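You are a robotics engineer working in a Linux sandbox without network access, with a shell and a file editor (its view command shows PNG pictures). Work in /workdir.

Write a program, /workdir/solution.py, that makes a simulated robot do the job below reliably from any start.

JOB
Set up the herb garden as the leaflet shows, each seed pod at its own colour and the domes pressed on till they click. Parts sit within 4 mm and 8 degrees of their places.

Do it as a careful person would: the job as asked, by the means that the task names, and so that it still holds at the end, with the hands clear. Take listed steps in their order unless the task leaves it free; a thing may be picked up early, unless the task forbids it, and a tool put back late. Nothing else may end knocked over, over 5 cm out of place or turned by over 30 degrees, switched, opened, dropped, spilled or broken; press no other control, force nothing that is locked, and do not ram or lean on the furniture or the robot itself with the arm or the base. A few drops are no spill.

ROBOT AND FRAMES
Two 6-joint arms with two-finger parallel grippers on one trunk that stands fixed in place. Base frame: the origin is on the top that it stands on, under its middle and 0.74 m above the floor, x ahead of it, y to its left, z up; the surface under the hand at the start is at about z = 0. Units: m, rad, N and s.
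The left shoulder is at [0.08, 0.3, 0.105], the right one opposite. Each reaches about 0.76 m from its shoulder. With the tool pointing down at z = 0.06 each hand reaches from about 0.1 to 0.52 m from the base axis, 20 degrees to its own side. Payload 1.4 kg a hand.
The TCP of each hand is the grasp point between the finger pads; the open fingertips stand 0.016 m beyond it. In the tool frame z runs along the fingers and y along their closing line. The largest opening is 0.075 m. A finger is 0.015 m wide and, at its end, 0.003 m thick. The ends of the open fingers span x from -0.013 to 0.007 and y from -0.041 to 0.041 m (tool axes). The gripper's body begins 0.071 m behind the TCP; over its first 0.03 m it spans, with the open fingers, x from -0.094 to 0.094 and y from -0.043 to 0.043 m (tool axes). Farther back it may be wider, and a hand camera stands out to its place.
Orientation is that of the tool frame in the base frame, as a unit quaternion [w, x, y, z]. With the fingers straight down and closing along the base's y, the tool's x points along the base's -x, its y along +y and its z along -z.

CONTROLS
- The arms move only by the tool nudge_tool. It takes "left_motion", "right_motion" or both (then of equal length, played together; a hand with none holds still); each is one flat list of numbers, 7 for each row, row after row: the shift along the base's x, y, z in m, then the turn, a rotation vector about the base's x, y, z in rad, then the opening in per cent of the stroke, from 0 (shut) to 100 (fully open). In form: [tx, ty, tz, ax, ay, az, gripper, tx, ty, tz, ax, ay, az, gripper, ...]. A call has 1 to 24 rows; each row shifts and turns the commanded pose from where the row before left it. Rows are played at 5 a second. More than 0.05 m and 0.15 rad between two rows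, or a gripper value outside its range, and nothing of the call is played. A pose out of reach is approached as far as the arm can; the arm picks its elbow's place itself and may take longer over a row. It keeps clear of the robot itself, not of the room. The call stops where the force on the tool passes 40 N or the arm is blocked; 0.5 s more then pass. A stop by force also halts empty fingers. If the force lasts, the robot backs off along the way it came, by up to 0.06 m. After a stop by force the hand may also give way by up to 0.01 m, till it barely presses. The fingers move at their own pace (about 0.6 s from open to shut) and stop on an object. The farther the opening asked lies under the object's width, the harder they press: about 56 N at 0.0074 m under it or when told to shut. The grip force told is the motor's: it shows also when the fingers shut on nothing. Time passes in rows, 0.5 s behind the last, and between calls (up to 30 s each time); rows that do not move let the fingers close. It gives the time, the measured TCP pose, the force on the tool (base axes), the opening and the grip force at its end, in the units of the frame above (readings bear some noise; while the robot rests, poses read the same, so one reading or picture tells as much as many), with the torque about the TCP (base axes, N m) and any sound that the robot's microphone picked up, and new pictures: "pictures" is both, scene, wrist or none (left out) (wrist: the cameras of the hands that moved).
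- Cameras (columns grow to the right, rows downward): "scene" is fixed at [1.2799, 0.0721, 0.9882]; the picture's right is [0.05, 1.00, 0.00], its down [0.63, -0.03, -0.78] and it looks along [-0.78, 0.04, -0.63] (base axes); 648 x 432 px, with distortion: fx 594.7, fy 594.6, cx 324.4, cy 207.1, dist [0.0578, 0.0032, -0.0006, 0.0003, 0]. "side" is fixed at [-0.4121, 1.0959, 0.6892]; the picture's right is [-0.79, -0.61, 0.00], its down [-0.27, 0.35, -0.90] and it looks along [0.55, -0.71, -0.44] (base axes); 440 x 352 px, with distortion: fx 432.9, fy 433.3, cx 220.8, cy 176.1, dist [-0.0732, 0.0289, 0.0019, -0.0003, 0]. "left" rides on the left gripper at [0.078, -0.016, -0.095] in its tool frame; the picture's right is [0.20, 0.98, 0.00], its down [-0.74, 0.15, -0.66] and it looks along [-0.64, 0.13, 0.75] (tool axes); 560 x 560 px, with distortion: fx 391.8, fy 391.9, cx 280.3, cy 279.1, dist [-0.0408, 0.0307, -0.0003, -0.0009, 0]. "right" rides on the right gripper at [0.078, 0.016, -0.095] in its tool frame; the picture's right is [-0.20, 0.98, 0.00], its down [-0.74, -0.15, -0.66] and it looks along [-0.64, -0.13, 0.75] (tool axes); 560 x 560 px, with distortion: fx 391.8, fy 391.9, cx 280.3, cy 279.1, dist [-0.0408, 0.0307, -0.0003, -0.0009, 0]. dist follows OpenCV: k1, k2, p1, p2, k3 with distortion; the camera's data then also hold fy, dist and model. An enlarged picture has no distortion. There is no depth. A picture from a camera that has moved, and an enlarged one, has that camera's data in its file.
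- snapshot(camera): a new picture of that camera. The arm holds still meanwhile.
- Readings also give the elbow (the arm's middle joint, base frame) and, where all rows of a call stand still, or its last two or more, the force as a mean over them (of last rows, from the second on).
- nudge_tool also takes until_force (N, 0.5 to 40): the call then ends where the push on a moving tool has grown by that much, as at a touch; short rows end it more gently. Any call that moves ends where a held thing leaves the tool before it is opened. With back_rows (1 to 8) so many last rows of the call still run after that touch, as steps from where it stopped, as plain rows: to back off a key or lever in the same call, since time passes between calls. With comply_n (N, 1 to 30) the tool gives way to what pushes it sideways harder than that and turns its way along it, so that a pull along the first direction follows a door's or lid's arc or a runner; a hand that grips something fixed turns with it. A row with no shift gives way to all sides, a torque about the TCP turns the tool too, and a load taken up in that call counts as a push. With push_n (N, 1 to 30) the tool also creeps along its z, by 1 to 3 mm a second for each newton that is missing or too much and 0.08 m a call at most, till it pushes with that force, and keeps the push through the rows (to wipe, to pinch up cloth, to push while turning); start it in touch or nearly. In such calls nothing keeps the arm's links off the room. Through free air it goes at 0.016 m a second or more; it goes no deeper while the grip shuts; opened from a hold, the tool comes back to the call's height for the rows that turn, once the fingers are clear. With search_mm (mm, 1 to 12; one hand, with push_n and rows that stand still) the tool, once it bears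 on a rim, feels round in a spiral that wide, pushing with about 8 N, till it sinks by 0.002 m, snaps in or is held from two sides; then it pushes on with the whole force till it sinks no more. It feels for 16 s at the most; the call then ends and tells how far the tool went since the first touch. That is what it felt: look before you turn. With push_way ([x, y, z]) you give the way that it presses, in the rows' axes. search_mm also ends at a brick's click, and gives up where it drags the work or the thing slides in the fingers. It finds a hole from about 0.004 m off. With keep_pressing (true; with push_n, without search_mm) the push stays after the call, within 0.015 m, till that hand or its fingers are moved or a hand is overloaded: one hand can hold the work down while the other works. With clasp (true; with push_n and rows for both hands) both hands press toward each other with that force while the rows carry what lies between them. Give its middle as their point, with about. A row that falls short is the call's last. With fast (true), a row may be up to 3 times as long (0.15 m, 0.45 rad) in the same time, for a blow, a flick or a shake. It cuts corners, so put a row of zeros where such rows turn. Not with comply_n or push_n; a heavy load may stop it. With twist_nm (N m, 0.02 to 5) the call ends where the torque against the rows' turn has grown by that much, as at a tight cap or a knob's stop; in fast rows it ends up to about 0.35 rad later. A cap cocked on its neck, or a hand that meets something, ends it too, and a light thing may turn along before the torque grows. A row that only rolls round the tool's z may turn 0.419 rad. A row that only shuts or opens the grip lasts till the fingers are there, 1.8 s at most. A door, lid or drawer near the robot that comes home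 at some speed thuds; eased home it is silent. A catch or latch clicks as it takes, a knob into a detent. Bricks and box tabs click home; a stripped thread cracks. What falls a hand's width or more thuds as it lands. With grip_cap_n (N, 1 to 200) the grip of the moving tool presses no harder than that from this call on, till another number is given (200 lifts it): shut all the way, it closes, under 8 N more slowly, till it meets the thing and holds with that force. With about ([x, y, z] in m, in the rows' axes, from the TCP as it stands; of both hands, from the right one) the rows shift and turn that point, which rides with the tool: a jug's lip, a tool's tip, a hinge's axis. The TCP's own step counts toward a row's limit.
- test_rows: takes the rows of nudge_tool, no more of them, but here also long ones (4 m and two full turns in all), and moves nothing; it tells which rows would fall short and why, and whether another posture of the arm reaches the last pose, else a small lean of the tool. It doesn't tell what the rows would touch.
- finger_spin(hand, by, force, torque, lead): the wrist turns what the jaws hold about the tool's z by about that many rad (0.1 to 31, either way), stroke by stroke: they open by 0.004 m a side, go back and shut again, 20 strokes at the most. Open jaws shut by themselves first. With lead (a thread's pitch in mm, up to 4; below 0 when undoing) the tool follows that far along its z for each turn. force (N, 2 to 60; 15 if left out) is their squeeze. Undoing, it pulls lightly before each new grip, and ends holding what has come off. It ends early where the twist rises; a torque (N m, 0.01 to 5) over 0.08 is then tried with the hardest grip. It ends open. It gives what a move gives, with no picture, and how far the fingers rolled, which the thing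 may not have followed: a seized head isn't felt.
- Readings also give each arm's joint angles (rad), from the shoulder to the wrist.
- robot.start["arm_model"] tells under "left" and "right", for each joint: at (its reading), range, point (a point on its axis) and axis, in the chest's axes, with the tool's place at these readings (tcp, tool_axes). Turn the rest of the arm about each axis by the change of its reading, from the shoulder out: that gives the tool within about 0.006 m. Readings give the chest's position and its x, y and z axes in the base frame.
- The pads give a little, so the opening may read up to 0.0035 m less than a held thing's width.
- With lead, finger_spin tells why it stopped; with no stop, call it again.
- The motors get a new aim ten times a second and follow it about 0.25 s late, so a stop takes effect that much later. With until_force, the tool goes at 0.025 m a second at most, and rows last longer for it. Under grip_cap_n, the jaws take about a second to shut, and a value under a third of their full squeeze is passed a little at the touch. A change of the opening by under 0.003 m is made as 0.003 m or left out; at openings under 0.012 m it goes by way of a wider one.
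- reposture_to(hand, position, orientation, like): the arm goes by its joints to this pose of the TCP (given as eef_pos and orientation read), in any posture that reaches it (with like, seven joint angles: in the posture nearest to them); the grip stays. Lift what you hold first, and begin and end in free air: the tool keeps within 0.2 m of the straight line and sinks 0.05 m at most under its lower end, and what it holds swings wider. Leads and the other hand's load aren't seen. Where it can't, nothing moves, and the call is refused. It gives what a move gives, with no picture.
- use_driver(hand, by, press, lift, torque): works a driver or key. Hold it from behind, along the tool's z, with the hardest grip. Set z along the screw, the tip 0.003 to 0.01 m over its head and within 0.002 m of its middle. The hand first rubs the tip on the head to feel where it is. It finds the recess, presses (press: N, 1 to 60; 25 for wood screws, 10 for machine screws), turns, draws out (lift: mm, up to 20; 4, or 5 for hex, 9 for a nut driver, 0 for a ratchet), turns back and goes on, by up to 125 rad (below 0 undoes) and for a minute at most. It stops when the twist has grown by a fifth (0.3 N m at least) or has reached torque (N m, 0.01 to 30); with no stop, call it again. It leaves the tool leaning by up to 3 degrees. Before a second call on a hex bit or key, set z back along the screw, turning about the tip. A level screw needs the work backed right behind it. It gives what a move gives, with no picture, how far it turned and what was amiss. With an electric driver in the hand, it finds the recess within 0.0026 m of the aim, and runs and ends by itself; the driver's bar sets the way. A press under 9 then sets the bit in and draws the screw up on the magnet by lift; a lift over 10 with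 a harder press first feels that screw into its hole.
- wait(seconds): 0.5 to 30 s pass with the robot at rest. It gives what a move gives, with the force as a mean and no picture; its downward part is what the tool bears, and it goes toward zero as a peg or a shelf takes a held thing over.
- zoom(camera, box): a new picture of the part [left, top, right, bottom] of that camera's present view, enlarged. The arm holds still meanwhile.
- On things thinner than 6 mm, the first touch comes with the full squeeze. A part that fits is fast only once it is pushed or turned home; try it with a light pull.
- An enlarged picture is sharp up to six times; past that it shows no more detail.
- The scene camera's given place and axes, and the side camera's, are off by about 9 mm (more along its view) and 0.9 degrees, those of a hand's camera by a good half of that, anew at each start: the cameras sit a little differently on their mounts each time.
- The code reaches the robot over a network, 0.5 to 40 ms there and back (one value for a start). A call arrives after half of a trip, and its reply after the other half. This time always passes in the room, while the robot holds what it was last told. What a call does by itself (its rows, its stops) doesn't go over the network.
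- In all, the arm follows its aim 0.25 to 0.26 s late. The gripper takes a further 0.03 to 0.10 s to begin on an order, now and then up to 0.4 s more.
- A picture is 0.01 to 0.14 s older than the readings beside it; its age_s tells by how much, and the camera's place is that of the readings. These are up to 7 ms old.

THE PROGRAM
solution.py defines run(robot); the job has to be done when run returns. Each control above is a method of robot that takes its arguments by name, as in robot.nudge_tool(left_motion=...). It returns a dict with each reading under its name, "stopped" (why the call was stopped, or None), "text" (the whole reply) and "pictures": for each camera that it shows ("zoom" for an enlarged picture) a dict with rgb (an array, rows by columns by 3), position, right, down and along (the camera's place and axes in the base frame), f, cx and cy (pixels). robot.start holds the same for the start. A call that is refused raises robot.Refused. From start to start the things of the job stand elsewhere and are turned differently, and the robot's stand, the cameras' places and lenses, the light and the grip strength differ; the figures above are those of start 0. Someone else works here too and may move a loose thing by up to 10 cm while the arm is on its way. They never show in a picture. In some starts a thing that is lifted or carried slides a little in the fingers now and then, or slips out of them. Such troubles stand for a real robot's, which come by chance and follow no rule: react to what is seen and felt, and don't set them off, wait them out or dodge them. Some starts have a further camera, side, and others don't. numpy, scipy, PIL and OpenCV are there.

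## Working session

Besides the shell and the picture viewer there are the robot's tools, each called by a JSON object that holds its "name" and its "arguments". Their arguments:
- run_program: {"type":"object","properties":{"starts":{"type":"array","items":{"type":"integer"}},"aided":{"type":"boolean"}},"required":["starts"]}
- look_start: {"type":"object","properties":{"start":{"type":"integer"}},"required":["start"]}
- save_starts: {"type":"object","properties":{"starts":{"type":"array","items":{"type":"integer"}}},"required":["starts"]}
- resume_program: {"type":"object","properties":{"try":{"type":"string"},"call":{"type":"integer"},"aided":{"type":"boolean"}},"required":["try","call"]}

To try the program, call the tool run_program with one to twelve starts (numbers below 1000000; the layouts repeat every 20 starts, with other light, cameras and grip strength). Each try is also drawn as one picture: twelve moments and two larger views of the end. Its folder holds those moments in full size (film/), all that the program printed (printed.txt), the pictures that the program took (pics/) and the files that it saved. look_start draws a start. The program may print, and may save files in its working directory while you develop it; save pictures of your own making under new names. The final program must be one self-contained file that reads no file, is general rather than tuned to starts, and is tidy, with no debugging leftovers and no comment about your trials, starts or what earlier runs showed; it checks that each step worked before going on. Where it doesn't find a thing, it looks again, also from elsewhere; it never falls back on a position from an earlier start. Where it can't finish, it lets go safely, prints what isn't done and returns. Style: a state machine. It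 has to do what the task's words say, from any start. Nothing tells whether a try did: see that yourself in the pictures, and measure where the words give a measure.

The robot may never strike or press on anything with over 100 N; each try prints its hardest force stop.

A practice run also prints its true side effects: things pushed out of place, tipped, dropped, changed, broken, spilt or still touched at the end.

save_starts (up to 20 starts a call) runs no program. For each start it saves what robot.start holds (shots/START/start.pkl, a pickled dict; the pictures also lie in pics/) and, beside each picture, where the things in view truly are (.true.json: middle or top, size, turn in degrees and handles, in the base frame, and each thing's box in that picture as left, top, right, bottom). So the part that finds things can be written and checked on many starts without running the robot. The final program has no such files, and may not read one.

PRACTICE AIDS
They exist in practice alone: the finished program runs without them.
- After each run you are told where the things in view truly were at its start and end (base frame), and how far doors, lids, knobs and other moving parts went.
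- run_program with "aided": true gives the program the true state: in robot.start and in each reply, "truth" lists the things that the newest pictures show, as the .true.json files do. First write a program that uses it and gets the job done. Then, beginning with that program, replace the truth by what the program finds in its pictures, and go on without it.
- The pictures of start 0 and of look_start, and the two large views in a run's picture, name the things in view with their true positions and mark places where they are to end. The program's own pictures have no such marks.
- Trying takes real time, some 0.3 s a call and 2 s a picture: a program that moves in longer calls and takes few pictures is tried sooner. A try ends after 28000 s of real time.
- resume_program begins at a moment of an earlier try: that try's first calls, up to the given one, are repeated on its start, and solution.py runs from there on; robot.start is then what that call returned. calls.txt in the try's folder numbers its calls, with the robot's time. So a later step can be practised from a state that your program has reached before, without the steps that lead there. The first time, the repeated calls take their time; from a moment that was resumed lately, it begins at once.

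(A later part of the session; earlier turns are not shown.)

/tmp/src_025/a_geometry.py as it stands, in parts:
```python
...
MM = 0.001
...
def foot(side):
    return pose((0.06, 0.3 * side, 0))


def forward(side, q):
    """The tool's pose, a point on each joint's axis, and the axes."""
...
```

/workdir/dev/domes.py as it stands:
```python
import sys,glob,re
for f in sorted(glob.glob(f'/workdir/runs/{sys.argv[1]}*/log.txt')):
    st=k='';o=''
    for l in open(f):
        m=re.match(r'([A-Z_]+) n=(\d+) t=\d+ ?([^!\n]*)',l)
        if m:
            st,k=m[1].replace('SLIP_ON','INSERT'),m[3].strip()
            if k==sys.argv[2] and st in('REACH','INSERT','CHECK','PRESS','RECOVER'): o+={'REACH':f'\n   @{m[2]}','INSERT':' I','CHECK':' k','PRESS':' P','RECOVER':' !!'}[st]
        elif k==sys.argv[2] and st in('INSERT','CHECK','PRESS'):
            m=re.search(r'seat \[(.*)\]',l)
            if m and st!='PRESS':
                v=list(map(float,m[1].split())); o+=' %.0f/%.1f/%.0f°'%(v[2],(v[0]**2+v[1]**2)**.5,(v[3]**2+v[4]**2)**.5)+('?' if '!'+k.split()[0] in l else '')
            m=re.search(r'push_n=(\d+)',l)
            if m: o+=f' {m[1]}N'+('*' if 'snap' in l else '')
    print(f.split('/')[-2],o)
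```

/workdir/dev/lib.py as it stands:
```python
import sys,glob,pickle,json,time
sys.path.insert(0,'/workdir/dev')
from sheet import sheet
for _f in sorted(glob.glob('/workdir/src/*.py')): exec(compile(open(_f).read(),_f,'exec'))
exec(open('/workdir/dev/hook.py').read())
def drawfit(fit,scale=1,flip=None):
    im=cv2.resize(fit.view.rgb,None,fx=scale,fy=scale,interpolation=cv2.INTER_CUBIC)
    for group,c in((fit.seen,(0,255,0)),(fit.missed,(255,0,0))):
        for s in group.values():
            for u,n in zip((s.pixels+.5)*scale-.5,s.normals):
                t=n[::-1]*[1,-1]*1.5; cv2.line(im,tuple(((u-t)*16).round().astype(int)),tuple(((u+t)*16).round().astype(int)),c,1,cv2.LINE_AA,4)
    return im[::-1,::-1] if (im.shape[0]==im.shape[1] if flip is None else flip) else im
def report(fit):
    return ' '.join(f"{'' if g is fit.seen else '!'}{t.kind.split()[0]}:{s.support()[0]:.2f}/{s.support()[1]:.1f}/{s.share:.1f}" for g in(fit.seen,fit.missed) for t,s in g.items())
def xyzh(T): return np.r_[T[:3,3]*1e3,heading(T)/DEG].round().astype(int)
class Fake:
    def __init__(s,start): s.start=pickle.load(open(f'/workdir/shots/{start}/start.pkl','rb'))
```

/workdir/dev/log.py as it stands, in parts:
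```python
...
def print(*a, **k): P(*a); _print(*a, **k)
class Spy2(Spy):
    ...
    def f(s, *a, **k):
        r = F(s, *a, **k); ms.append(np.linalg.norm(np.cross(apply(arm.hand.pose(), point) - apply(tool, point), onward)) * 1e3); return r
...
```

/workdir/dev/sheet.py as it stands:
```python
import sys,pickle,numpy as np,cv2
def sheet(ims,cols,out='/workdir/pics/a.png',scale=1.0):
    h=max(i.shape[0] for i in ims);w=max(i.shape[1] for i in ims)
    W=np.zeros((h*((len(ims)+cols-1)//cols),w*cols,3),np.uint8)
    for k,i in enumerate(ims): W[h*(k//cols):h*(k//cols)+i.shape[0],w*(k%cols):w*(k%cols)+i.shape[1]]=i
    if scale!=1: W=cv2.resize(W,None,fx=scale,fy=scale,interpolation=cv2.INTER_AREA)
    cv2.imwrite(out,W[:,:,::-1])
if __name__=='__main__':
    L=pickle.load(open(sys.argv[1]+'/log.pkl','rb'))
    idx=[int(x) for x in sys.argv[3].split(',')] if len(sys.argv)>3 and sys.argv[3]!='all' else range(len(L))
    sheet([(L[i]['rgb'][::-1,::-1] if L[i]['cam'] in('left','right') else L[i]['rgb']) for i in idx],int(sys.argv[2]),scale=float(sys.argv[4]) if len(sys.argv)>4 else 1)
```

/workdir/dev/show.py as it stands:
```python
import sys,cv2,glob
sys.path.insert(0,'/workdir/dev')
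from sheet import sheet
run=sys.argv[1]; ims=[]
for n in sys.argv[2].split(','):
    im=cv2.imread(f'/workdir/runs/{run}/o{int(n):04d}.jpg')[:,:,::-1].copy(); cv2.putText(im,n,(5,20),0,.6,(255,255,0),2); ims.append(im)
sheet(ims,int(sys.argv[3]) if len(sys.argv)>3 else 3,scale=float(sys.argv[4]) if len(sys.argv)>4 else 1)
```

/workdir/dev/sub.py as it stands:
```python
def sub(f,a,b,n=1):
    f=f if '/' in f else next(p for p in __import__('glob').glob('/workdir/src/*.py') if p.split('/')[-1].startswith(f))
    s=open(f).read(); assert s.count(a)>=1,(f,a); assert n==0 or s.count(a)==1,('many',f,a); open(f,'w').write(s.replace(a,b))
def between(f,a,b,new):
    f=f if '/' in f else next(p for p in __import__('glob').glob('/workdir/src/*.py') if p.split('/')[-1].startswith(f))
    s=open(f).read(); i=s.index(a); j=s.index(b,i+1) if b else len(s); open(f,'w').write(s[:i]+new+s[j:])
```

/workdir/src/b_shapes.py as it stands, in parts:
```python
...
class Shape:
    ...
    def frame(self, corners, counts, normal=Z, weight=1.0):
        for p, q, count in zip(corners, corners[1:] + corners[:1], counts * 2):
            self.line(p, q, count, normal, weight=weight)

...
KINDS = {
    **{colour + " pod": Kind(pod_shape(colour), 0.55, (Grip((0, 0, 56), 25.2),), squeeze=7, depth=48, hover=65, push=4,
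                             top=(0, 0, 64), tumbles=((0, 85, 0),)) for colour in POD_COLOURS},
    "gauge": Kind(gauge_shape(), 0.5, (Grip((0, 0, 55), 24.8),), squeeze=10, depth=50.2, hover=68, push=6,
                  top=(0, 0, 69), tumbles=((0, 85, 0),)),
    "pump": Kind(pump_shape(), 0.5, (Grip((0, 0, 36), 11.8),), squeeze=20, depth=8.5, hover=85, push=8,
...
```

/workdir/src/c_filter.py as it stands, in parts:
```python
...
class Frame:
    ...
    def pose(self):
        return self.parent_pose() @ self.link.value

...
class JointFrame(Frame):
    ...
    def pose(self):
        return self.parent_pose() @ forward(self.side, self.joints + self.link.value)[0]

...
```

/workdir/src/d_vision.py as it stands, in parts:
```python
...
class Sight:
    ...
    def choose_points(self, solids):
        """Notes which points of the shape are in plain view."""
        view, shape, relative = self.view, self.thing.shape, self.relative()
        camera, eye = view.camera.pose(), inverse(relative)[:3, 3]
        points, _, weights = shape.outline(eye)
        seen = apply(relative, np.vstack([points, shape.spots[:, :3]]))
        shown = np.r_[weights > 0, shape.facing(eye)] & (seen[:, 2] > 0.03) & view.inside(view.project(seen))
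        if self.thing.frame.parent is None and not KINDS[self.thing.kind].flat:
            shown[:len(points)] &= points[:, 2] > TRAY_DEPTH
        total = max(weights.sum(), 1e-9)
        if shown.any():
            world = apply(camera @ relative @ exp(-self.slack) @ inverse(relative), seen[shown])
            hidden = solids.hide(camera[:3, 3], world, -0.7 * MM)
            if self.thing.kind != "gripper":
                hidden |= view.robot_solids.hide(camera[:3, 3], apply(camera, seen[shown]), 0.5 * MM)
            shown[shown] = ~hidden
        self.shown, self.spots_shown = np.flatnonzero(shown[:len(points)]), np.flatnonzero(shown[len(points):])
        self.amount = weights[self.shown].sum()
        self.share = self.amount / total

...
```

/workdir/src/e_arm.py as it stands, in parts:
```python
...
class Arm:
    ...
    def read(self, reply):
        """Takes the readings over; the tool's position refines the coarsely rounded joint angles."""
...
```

View /workdir/pics/a.png

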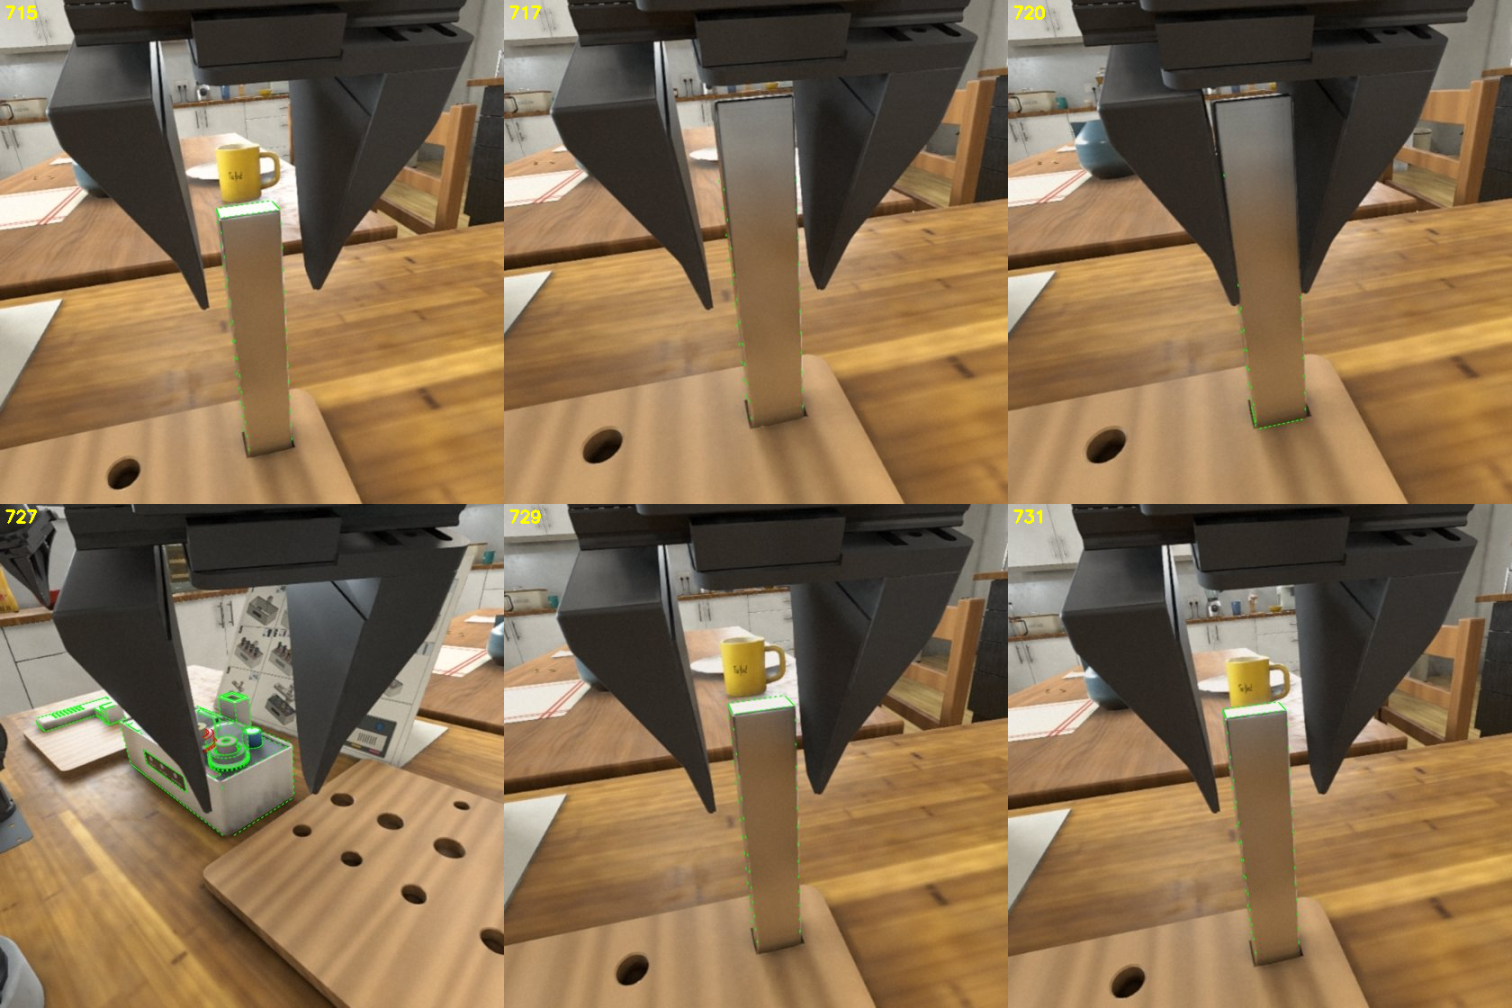

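```bash
cd /workdir && python - <<'E'
exec(open('/workdir/dev/sub.py').read())
sub('d',"if self.thing.frame.parent is None and not KINDS[self.thing.kind].flat:","if self.thing.frame.pose()[2, 3] < 20 * MM and not KINDS[self.thing.kind].flat:")
E
for s in 3 17 19; do echo == $s; grep -A30 -m1 "^REACH.*yellow" runs/028_start$s/log.txt | grep -v "^settle\|^GRASP\|^CARRY"| cut -c1-150; done
```

```text
== 3
REACH n=361 t=603 yellow pod
@364 yellow:92/8 hand [ 0.6 0.8 42.3 -0.2 0.1 0.3]
@366 yellow:92/8 hand [-2.6 -1.5 -5. 0.3 -1.3 -0. ]
@368 yellow:91/8 hand [ 0.5 0.2 -2. -0. 0.1 -0.2]
#370 grip_c=7 F [2 1 0] w 23.0 g 5 z 78.7
@371 yellow:73/8 hand [ 0.9 -0.1 -1.9 -0.2 0.2 -0.1]
@373 yellow:86/8 hand [ 0.9 -0.1 -1.7 -0.1 -0.6 -0.2]
ALIGN n=376 t=629 yellow pod
@377 yellow:86/9c24 tank:72/5 hand [ 1. -0.1 -1.8 -0.1 -0.7 -0.2] seat [ 2.1 -0.6 66. 0.1 -0.3 0.5]
@379 yellow:88/8c24 tank:70/5 hand [ 1.1 -0.1 -1.8 -0.1 -0.8 -0.1] seat [ 0.8 -0.7 51.6 -0. 0.1 -0.1]
@381 yellow:90/8c24 tank:70/5 hand [ 1.1 -0.1 -1.8 -0.1 -0.8 -0.1] seat [-0.6 -1.2 52.2 0.1 0.3 -0.3]
INSERT n=381 t=633 yellow pod
#382 until_=12 F [3 5 2] w 23.0 g 5 z 119.1
@383 yellow:94/3c25 tank:64/4 hand [ 1. -0.1 -1.9 -0.1 -0.8 -0.2] seat [-0.5 0.4 4.4 0.3 -0.4 -0.2]
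#384 push_n=4 F [5 5 7] w 23.0 g 5 z 113.5
@385 yellow:82/3c21 tank:63/4 hand [-1.1 -0.5 -1.3 -0.3 0.9 -0.1] seat [ 5. 2. -0.4 0.7 -1. -0.1]
RELEASE n=385 t=640 yellow pod
CHECK n=388 t=644 yellow pod
@389 tank:68/5 !yellow:34/7c3 hand [-2.7 -0.8 36.6 -0.3 0. -0. ] seat [ 1.6 1. 16.7 0.5 -0.4 -0.1]
@392 yellow:55/7 hand [ 2.7 2.7 64.2 5.1 -1. 62.1] seat [-8. -9.6 10.2 -2.6 0.6 -0.1]
CHOOSE n=392 t=650
plan left cost 3.1 tilt 18 az -33>-33 (0, 0, 56) from [307. 106. 44.]
REACH n=392 t=650 yellow pod
@396 yellow:73/6 tank:84/5 hand [ 6.8 7. 40. 0.5 2.1 -0.1] seat [-5.7 2.7 4. -0.2 2.3 -0.1]
@399 yellow:84/5 tank:80/4 hand [ 0.2 -0. 42.2 -0.4 0.9 -0.1] seat [-4.6 2.6 3. 0.5 1.8 -0.1]
@401 yellow:82/5 tank:75/4 hand [-0.4 0.8 1.3 -0.6 -0.1 0.3] seat [-3.3 1.8 1.7 0.5 1. -0.1]
== 17
REACH n=399 t=646 yellow pod
@402 yellow:88/8 hand [ 1.5 0.9 40.5 -0.1 0.1 -0.2]
@404 yellow:90/8 hand [-1.2 -1.8 -2.7 0.2 -0.8 0.6]
@407 yellow:90/8 hand [ 0.5 0.1 -0.8 -0.1 0. -0.1]
#409 grip_c=7 F [0 0 0] w 22.9 g 7 z 77.8
@410 yellow:76/8 hand [ 0.2 0.1 -0.9 0.1 -0.1 -0.2]
@412 yellow:85/9 hand [ 0.3 0.2 -0.9 0.2 -0.7 -0.2]
ALIGN n=415 t=673 yellow pod
@416 yellow:86/8c24 tank:72/5 hand [ 0.4 0.2 -0.9 0.2 -0.7 -0.2] seat [ 2.6 -0.7 71.2 -0. -0.9 -0.4]
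@419 yellow:87/8c24 tank:72/5 hand [ 0.4 0.1 -0.9 0.2 -0.7 -0.2] seat [-0.7 -0.1 63.1 0.2 -0. -0. ]
@421 yellow:86/8c24 tank:76/5 hand [ 0.4 0.1 -0.9 0.1 -0.7 -0.2] seat [ 1.3 -0.1 54.8 0.2 -0.3 0.1]
@426 yellow:85/8c24 tank:74/5 hand [ 0.4 0.1 -0.9 0.1 -0.7 -0.2] seat [ 0.5 -1. 55.1 0.3 -0.4 0.2]
INSERT n=426 t=686 yellow pod
#427 until_=12 F [4 5 1] w 22.9 g 6 z 115.9
@428 yellow:91/4c24 tank:63/4 hand [ 0.2 0.1 -0.8 0.2 -0.6 -0.2] seat [-0.3 1.1 5.3 -0.2 0.1 0.1]
#429 push_n=4 F [5 6 6] w 22.9 g 6 z 110.2
@430 yellow:88/3c21 tank:68/4 hand [-0.8 -0.1 -0.2 0. 0.4 -0.1] seat [ 4. 1.5 -0.2 0.2 -1. 0.1]
RELEASE n=430 t=693 yellow pod
CHECK n=433 t=698 yellow pod
@434 tank:67/5 !yellow:29/7c1 hand [ 0.3 0.3 39.6 0.1 0.2 -0.3] seat [-0.1 1.7 14.3 -0.1 -0.4 0.3]
RECOVER n=434 t=698 yellow pod !! Unseen ['yellow pod']
FIND n=437 t=702 yellow pod
@442 purple:83/5 pink:80/8 gauge:83/4 pot:51/6 pot:55/7 pot:58/7 tank:75/6 deck:72/4 dome:83/5 post:82/3
adopt yellow pod hint [337. 128. 43. -0. -1. 46.]
CHOOSE n=442 t=719
plan left cost 3.1 tilt 16 az -29>-30 (0, 0, 56) from [337. 128. 43.]
== 19
REACH n=431 t=670 yellow pod
@434 yellow:90/8 hand [ 2.1 2.2 41.1 -0.2 0.1 0. ]
@436 yellow:88/8 hand [-2.3 -0.9 -3. 0.1 -0.6 -0.5]
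@438 yellow:90/8 hand [-0.1 -0.2 -1.8 -0.1 -0. -0.2]
#440 grip_c=7 F [0 0 1] w 22.9 g 7 z 80.4
@441 yellow:76/8 hand [ 0.2 -0.1 -2. -0.5 0.2 0. ]
@443 yellow:87/8 hand [ 0.2 -0.1 -2. -0.4 -0.7 -0. ]
ALIGN n=446 t=696 yellow pod
@447 yellow:85/9c28 tank:77/5 hand [ 0.3 -0.1 -2. -0.3 -0.8 -0.1] seat [-0. -1.3 66.7 -0.2 -0.5 -0.3]
@449 yellow:88/7c24 tank:74/5 hand [ 0.3 -0.1 -2. -0.4 -0.7 -0. ] seat [-1.3 -1.3 49. -0.4 0.6 -0. ]
@452 yellow:87/8c24 tank:77/5 hand [ 0.3 -0.1 -1.9 -0.4 -0.8 -0. ] seat [-0.5 0.1 51.4 0.3 -0.2 -0.2]
INSERT n=452 t=702 yellow pod
#453 until_=12 F [5 6 3] w 22.9 g 7 z 122.7
@454 yellow:95/5c25 tank:63/5 hand [ 0.2 -0.2 -1.8 -0.4 -0.7 -0. ] seat [ 1.5 1.9 8. 0.4 -0.3 -0. ]
#455 push_n=4 F [6 9 8] w 22.9 g 7 z 114.3
@456 yellow:93/3c22 tank:60/5 hand [-1.1 -0.4 -1.1 -0.5 0.5 0. ] seat [ 4.2 2.1 -0.1 0.7 -1.1 -0. ]
RELEASE n=456 t=708 yellow pod
CHECK n=459 t=712 yellow pod
@460 tank:71/5 !yellow:38/7c1 hand [ 2.5 0.5 38.3 -0.6 0.4 0.1] seat [-0.4 1.8 20.3 0.5 -0.5 0.1]
@462 yellow:34/7 hand [ 3.2 -4.7 68.9 0.9 -4.2 59.6] seat [-0.6 -0. 20. 0.7 0.1 0.1]
PRESS n=462 t=717 yellow pod
#467 grip_c=10 F [ 0 1 -1] w 0.0 g 3 z 159.4
@468 tank:71/4 !yellow:18/7c20 hand [ 11.7 -8.1 31.2 -30.8 -7. -84.3] seat [-0.5 0. 20. 0.8 0.1 0.1]
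RECOVER n=468 t=736 yellow pod !! Unseen ['yellow pod']
FIND n=469 t=738 yellow pod
@474 purple:71/5 pink:77/8 gauge:72/6 pot:59/6 pot:47/7 pot:58/7 tank:79/6 deck:55/4 post:72/8
adopt yellow pod hint [320. 115. 37. -1. 0. 15.]
```

```bash
cd /workdir && python dev/show.py 028_start17 426,428,430,434,442 3 0.9; python dev/domes.py 028 "yellow pod";python dev/domes.py 028 "purple pod"; python dev/domes.py 028 "pink pod"; grep '"n": 4\(29\|31\|32\|33\),' runs/028_start17/mot.txt | python -c "
import sys,json,numpy as np
exec(open('/workdir/dev/lib.py').read())
for l in sys.stdin:
    d=json.loads(l); f=lambda q:((foot(1)@forward(1,np.array(q))[0])[:3,3]*1e3).round(1)
    print(d['n'],d['by'],f(d['q0']),f(d['c0']),f(d['c'][-1]),f(d['q']),d['F'])
"
```

```text
028_start0 
028_start15 
   @466 I 4/1.0/0° 4N -0/5.0/1° k 5/7.9/1° 4/5.4/2° P 8N k 1/1.0/1°
028_start17 
   @399 I 5/1.1/0° 4N -0/4.3/1° k 14/1.7/0°? !!
   @442 I 0/0.9/1° 4N -0/1.6/1° k 0/0.9/0°
028_start18 
   @466 I 3/1.6/0° 4N 1/3.4/2° k 13/3.4/2°? !!
   @503 !! k 1/5.6/5° 1/5.2/5°
028_start19 
   @431 I 8/2.4/0° 4N -0/4.7/1° k 20/1.8/1°? 20/0.6/1° P !! k 3/1.2/1° 3/0.6/1°
028_start3 
   @361 I 4/0.6/0° 4N -0/5.4/1° k 17/1.9/1°? 10/12.5/3°
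   @392 I -0/2.2/1° 4N -0/2.5/1° k -0/0.9/0°
028_start7 
   @414 I 1/1.1/0° 4N -0/4.2/1° k 4/5.5/1° 3/3.6/2° P 8N k 1/0.6/1°
028_start9 
   @413 I 3/1.3/0° 4N -1/4.9/1° k -1/4.0/2°
028_start0 
028_start15 
   @441 I 1/0.4/1° 4N 0/0.4/1° k 1/0.5/0°
028_start17 
   @373 I -0/1.1/1° 4N -1/3.1/1° k 0/1.0/0°
028_start18 
   @432 I 0/0.8/1° 4N -0/2.0/1° k 0/1.6/0°
028_start19 
   @397 I 0/1.2/0° 4N -0/2.6/0° k -0/1.5/1°
028_start3 
   @335 I -0/0.4/1° 4N -1/2.8/1° k -0/0.4/0°
028_start7 
   @391 I 4/0.5/1° 4N -0/2.4/1° k -0/0.6/1°
028_start9 
   @387 I 1/1.1/1° 4N 0/1.2/1° k 0/0.5/1°
028_start0 
028_start15 
   @513 I 0/0.4/1° 4N -1/2.7/1° k 1/2.1/0°
028_start17 
   @468 I 0/0.5/0° 4N -1/3.0/0° k 2/1.9/0°
028_start18 
   @522 I -0/1.5/1° 4N -1/3.4/1° k 1/1.5/1°
028_start19 
   @478 I -0/0.9/1° 4N -0/2.6/1° k 1/2.5/1°
028_start3 
   @421 I 0/1.3/1° 4N -0/2.3/1° k 2/4.3/0°
028_start7 
   @463 I 0/1.4/0° 4N -0/2.0/0° k 2/2.0/1°
028_start9 
   @455 I 0/2.6/0° 4N -1/2.4/1° k 0/2.8/1°
429 play press [ 323.5 -125.9  115.8] [ 322.9 -125.9  118.1] [ 322.9 -125.9  118.1] [ 325.1 -128.1  110. ] [4.8, 5.6, 6.2]
431 play ease [ 325.1 -128.1  110. ] [ 325.1 -128.1   85.3] [ 325.1 -128.1  110. ] [ 322.8 -125.3  125. ] [-2.4, -4.9, -3.0]
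432 play open_to [ 322.8 -125.3  125. ] [ 322.8 -125.3  125. ] [ 322.8 -125.3  125. ] [ 323.4 -125.2  125.1] [-0.6, 0.5, -0.4]
433 play follow [ 323.4 -125.2  125.1] [ 322.8 -125.3  125. ] [ 314.5 -105.5  169. ] [ 314.6 -107.6  160.3] [2.2, 3.6, -0.6]
```

View /workdir/pics/a.png

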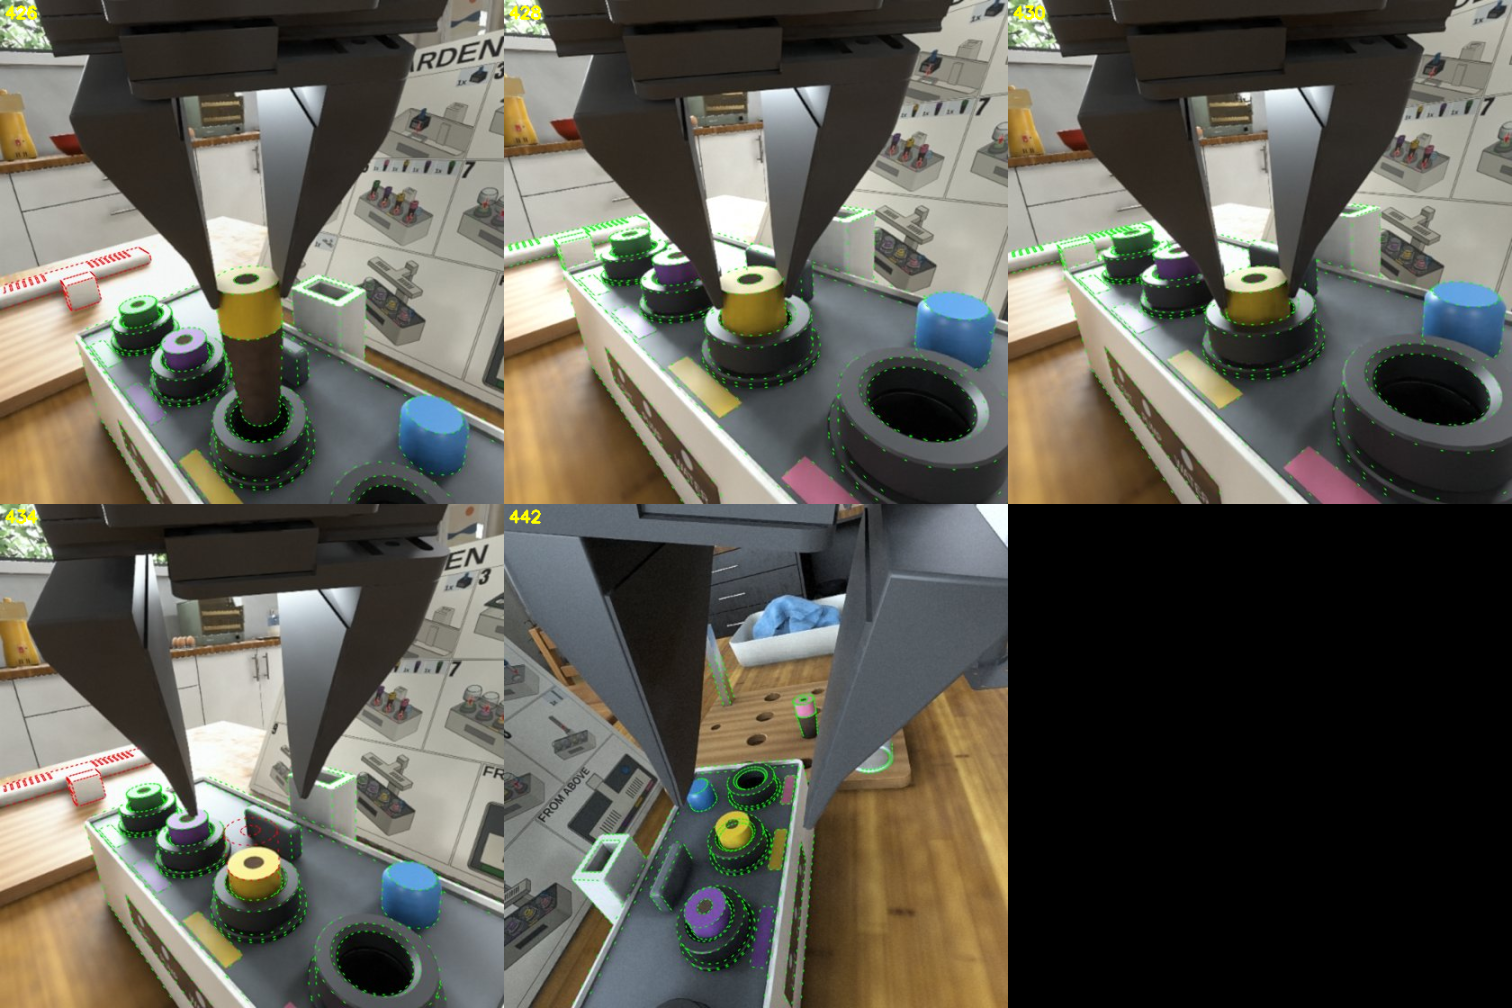

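```bash
cd /workdir && grep -A52 -m1 "^REACH.*gauge" runs/028_start19/log.txt | grep -v "^settle\|^GRASP"| cut -c1-150 | grep "plan\|CARRY\|seat\|REACH\|hand" | head -30; grep -B1 -m1 "^REACH.*gauge" runs/028_start19/log.txt; echo; grep -A62 "^REACH n=252" runs/028_start15/log.txt | grep -v "^GRASP"| cut -c1-150
```

```text
REACH n=106 t=194 gauge
@113 gauge:82/8 hand [-1.7 1. 37.8 -0.2 0.1 -0.2]
@115 gauge:88/8 hand [-2.2 -1.1 -1. 0. 0.3 -0.1]
@118 gauge:85/8 hand [ 0.2 -0.1 1. -0.2 -0.1 -0.2]
@121 gauge:72/9 hand [ 0.2 -0.2 0.3 -0.4 -0.3 -0.2]
@123 gauge:85/9 hand [ 0.3 -0.3 0.3 -0.3 -1.4 -0.2]
CARRY n=123 t=224 gauge
CARRY n=123 t=224 gauge
@125 gauge:88/9 hand [ 0.3 -0.2 0.4 -0.1 -1.5 -0.3] seat [ 0.4 -0.8 64.9 0.1 0.5 0.1]
@127 gauge:88/9 hand [ 0.2 -0.2 0.4 -0.1 -1.5 -0.3] seat [-1.2 0.9 67.3 -0.4 0.1 -0.1]
@129 gauge:85/9 hand [ 0.2 -0.2 0.4 -0.1 -1.6 -0.3] seat [-1.3 1.1 57.4 0. 0. 0.5]
@134 gauge:88/9 hand [ 0.2 -0.2 0.5 -0.1 -1.6 -0.3] seat [ 1.3 -1.4 55.5 0. 0. -0.1]
@139 gauge:87/9 hand [ 0.2 -0.2 0.5 -0.1 -1.6 -0.3] seat [ 0.4 -2. 55.3 -0.1 0.2 -0.2]
@142 gauge:85/9 hand [ 0.2 -0.2 0.5 -0.1 -1.6 -0.3] seat [ 0.4 0.4 55.4 -0. 0.2 -0.1]
@148 gauge:80/7 hand [ 8.2 -2.1 46. -1. -2.1 0.5] seat [-0.9 -0.1 2. 0.8 -0.1 0. ]
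plan right cost 3.7 tilt 21 az 75>45 (0, 0, 55) from [ 461. -162. 6.]
REACH n=148 t=259 gauge
@150 gauge:84/8 hand [-1.4 0.9 43.4 -0.7 -0.3 -0.2]
@153 gauge:84/8 hand [ 0.3 1.6 41.3 -0.5 0.5 -0.5]
@155 gauge:86/8 hand [-2.5 1.7 0.7 0.2 0.1 -0.1]
@157 gauge:87/8 hand [ 0.6 -0.1 0.1 0.1 0.1 0.1]
@160 gauge:69/9 hand [ 0.5 -0.1 0.3 0.1 0.3 0.1]
@162 gauge:86/9 hand [ 0.5 -0.1 0.4 0.3 -0.8 0. ]
CARRY n=162 t=274 gauge
CARRY n=162 t=274 gauge
@164 gauge:89/9 hand [ 0.4 -0.1 0.6 0.4 -1. -0. ] seat [ 0.8 0.1 65.5 0.3 0. 0. ]
@166 gauge:85/9 hand [ 0.4 -0.1 0.6 0.4 -1. 0. ] seat [ 0.5 0.3 53.5 0.1 0.1 0.1]
@172 gauge:83/8 hand [ 1.2 -1.7 42.1 -0.4 -1.1 0.5] seat [ 0.3 0.7 -0.3 0.4 -0.1 -0. ]
plan right cost 3.5 tilt 20 az 75>45 (0, 0, 55) from [ 463. -163. 3.]
REACH n=106 t=194 gauge

REACH n=252 t=432 pot
@255 pot:74/7 hand [-0.2 0.3 36. 0.6 -0.4 -0.4]
settle [1.2]
@257 pot:73/7 hand [ 0.4 1.2 40.5 -0.1 0. -0. ]
@259 pot:69/7 hand [-0.5 0. 0.8 0. 0.1 0.1]
#261 grip_c=7 F [-1 0 -1] w 39.8 g 9 z 72.6
@262 pot:55/8 hand [-1.8 -0.1 1.4 0.2 0.2 0.1]
@264 pot:68/8 hand [-1.9 -0. 1.6 0.5 0.2 -0. ]
CARRY n=264 t=451 pot
ALIGN n=267 t=460 pot
@268 pot:64/8c24 tank:69/4 hand [-1.9 0.1 1.6 0.7 0.4 -0.1] seat [-0.5 -0.2 61.2 -0.3 -0.2 0.2]
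@270 pot:64/8c23 tank:67/4 hand [-1.9 0.1 1.5 0.7 0.5 -0.1] seat [-0.7 -0.3 46. -0. 0.3 0. ]
INSERT n=270 t=462 pot
#271 until_=12 F [3 5 1] w 39.8 g 8 z 102.7
@272 pot:56/6 tank:62/4 hand [-10. -0.7 13. -1.7 2.9 1. ] seat [ 5.7 8.8 -4.7 0.3 3.6 0. ]
#273 push_n=4 F [4 6 6] w 39.8 g 9 z 97.6
@274 pot:52/3 tank:70/4 hand [-10.7 -0. 11.3 -1.6 2.8 1. ] seat [ 8.4 11.9 -6.8 1.8 2.3 0.2]
CARRY n=276 t=472 pot
ALIGN n=277 t=473 pot
@278 pot:42/8 tank:69/5 hand [-9.9 -0.2 11. -1.7 2.2 1. ] seat [ 0. 0.8 61.5 0.8 -0.3 -0.3]
@280 pot:42/8 tank:67/5 hand [-9.7 -0.1 10.7 -1.9 2. 1.1] seat [ 0.1 -0.9 48.6 -0. -0.1 -0.3]
settle [0.9 0.3]
@283 pot:43/8 tank:67/5 hand [-9.7 -0.1 10.7 -1.9 2. 1.1] seat [ 0.4 -0.3 46.9 -0.1 -0. -0.1]
INSERT n=283 t=478 pot
#284 until_=12 !! stopped in row 12 (right hand): the force on the tool changed by as much as was asked; the commanded pose now lies on the row's line
@286 pot:47/7 tank:66/4 hand [-22. -2.8 22.8 -4. 20.1 1.8] seat [11. 8.5 30.6 -8. 10.5 -0. ]
#287 push_n=4 F [0 3 2] w 39.1 g 5 z 114.7
@288 pot:57/6 tank:59/4 hand [-21.9 -0.4 22. -2.4 20.4 0.6] seat [10.9 8.6 8.8 -9.6 9.3 0.1]
#289 push_n=7 F [2 3 7] w 39.1 g 6 z 96.7
@290 pot:37/3 tank:60/4 hand [-21. -1.4 23.6 -3. 20.7 1.1] seat [ 11.1 8.8 -10.7 -8.6 9.8 0.3]
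CARRY n=292 t=493 pot
ALIGN n=295 t=498 pot
@296 pot:43/9 tank:57/4 hand [-18.8 -3.2 21.7 -2.6 20.7 0.8] seat [-0.8 -2.2 55.6 -0.5 -0.2 0.4]
settle [1.8 1.8 1.4]
@300 pot:43/9 tank:53/4 hand [-18.5 -3.2 21.4 -2.6 20.7 0.7] seat [ 0.8 -2.9 61.1 -0.4 0. -0.5]
settle [0.6]
@302 pot:41/9 tank:54/4 hand [-18.5 -3.2 21.3 -2.6 20.6 0.7] seat [ 0.2 0.7 60.7 0.2 -0.2 0.1]
@304 pot:41/9 tank:52/5 hand [-18.4 -3.1 21.2 -2.5 20.6 0.7] seat [-1.6 0.3 44.9 -0.4 0.2 0.1]
settle [0.9 0.2]
@307 pot:46/9 tank:52/5 hand [-18.3 -3.1 21.1 -2.5 20.6 0.7] seat [ 0.1 -0.4 48.1 -0. -0.2 -0. ]
INSERT n=307 t=512 pot
#308 until_=12 F [1 1 2] w 39.1 g 6 z 111.4
@309 pot:39/6 tank:39/4c21 hand [-15.2 -2.3 23.3 -2.1 20.2 0.4] seat [ 7.4 6.6 7.7 1.3 -2.5 -0. ]
#310 push_n=4 F [1 0 6] w 39.1 g 5 z 102.8
@311 pot:37/6 tank:49/4 hand [-15.4 -2.2 22.6 -2.2 20.1 0.5] seat [12.2 10.4 0.9 2.6 -3.7 -0.2]
CARRY n=314 t=524 pot
ALIGN n=317 t=528 pot
@318 tank:62/4 !pot:27/9 hand [-15.4 -2.2 22.6 -2.2 20.1 0.5] seat [-1.7 1.1 60.9 -0.1 0. 0.2]
RECOVER n=318 t=528 pot !! Unseen ['pot']
CARRY n=319 t=530 pot
ALIGN n=320 t=535 pot
@321 pot:72/8 hand [-0.6 0.1 -0.7 0.2 -8.1 -0.5] seat [ 2.8 0.5 81.4 18. -22.6 -0.1]
settle [1.5]
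@323 pot:73/7 hand [-0.6 0. -0.6 0.1 -8.1 -0.5] seat [ 1.9 -0.7 60.4 -0. -0.1 -0.3]
@325 pot:74/7 hand [-0.6 -0. -0.6 0. -8. -0.5] seat [ 0.8 1.3 48.4 0.4 -0. 0.3]
settle [1.5 0.2]
@328 pot:73/7 hand [-0.6 -0.1 -0.7 0. -8.1 -0.5] seat [ 0.3 -0.3 47.5 -0.2 -0.1 0.1]
INSERT n=328 t=544 pot
#329 until_=12 F [ 0 -2 1] w 39.1 g 5 z 72.1
#330 push_n=5 F [2 0 6] w 39.1 g 5 z 67.8
RELEASE n=330 t=551 pot
CHECK n=333 t=556 pot
```

```bash
cd /workdir && python dev/show.py 028_start15 270,272,274,280,286,309 3 0.9; grep -B22 -m1 "^REACH.*gauge" runs/028_start19/log.txt | cut -c1-160 | tail -8; grep "^plan" runs/028_start19/log.txt | head -6
```

```text
#101 push_n=8 F [ 7 -4 10] w 9.6 g 38 z 92.5
@102 tank:81/5 deck:74/5 hand [-2. 0.2 0.1 1.1 0.1 0.1] seat [-0.3 0.5 0.4 0.1 0.6 -0.1]
RELEASE n=102 t=190 deck
CHECK n=105 t=194 deck
@106 tank:84/6 deck:70/7 hand [-1.5 0.9 43. 1.2 -0.7 -0.2] seat [-0.4 0.9 0.3 -0. 0.8 0. ]
CHOOSE n=106 t=194
plan right cost 3.5 tilt 20 az 75>45 (0, 0, 55) from [ 463. -163. 3.]
REACH n=106 t=194 gauge
plan left cost 3.5 tilt 30 az -16>-15 (0, 0, 36) from [466. -72. 14.]
plan left cost 2.9 tilt 5 az -9>-90 (23, 0, 9.5) from [316. 383. 16.]
plan right cost 3.5 tilt 20 az 75>45 (0, 0, 55) from [ 463. -163. 3.]
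plan right cost 3.7 tilt 21 az 75>45 (0, 0, 55) from [ 461. -162. 6.]
plan right cost 3.6 tilt 21 az 75>45 (0, 0, 55) from [ 461. -161. 4.]
plan left cost 2.9 tilt 15 az -44>30 (0, 0, 48.5) from [386. -52. 4.]
```

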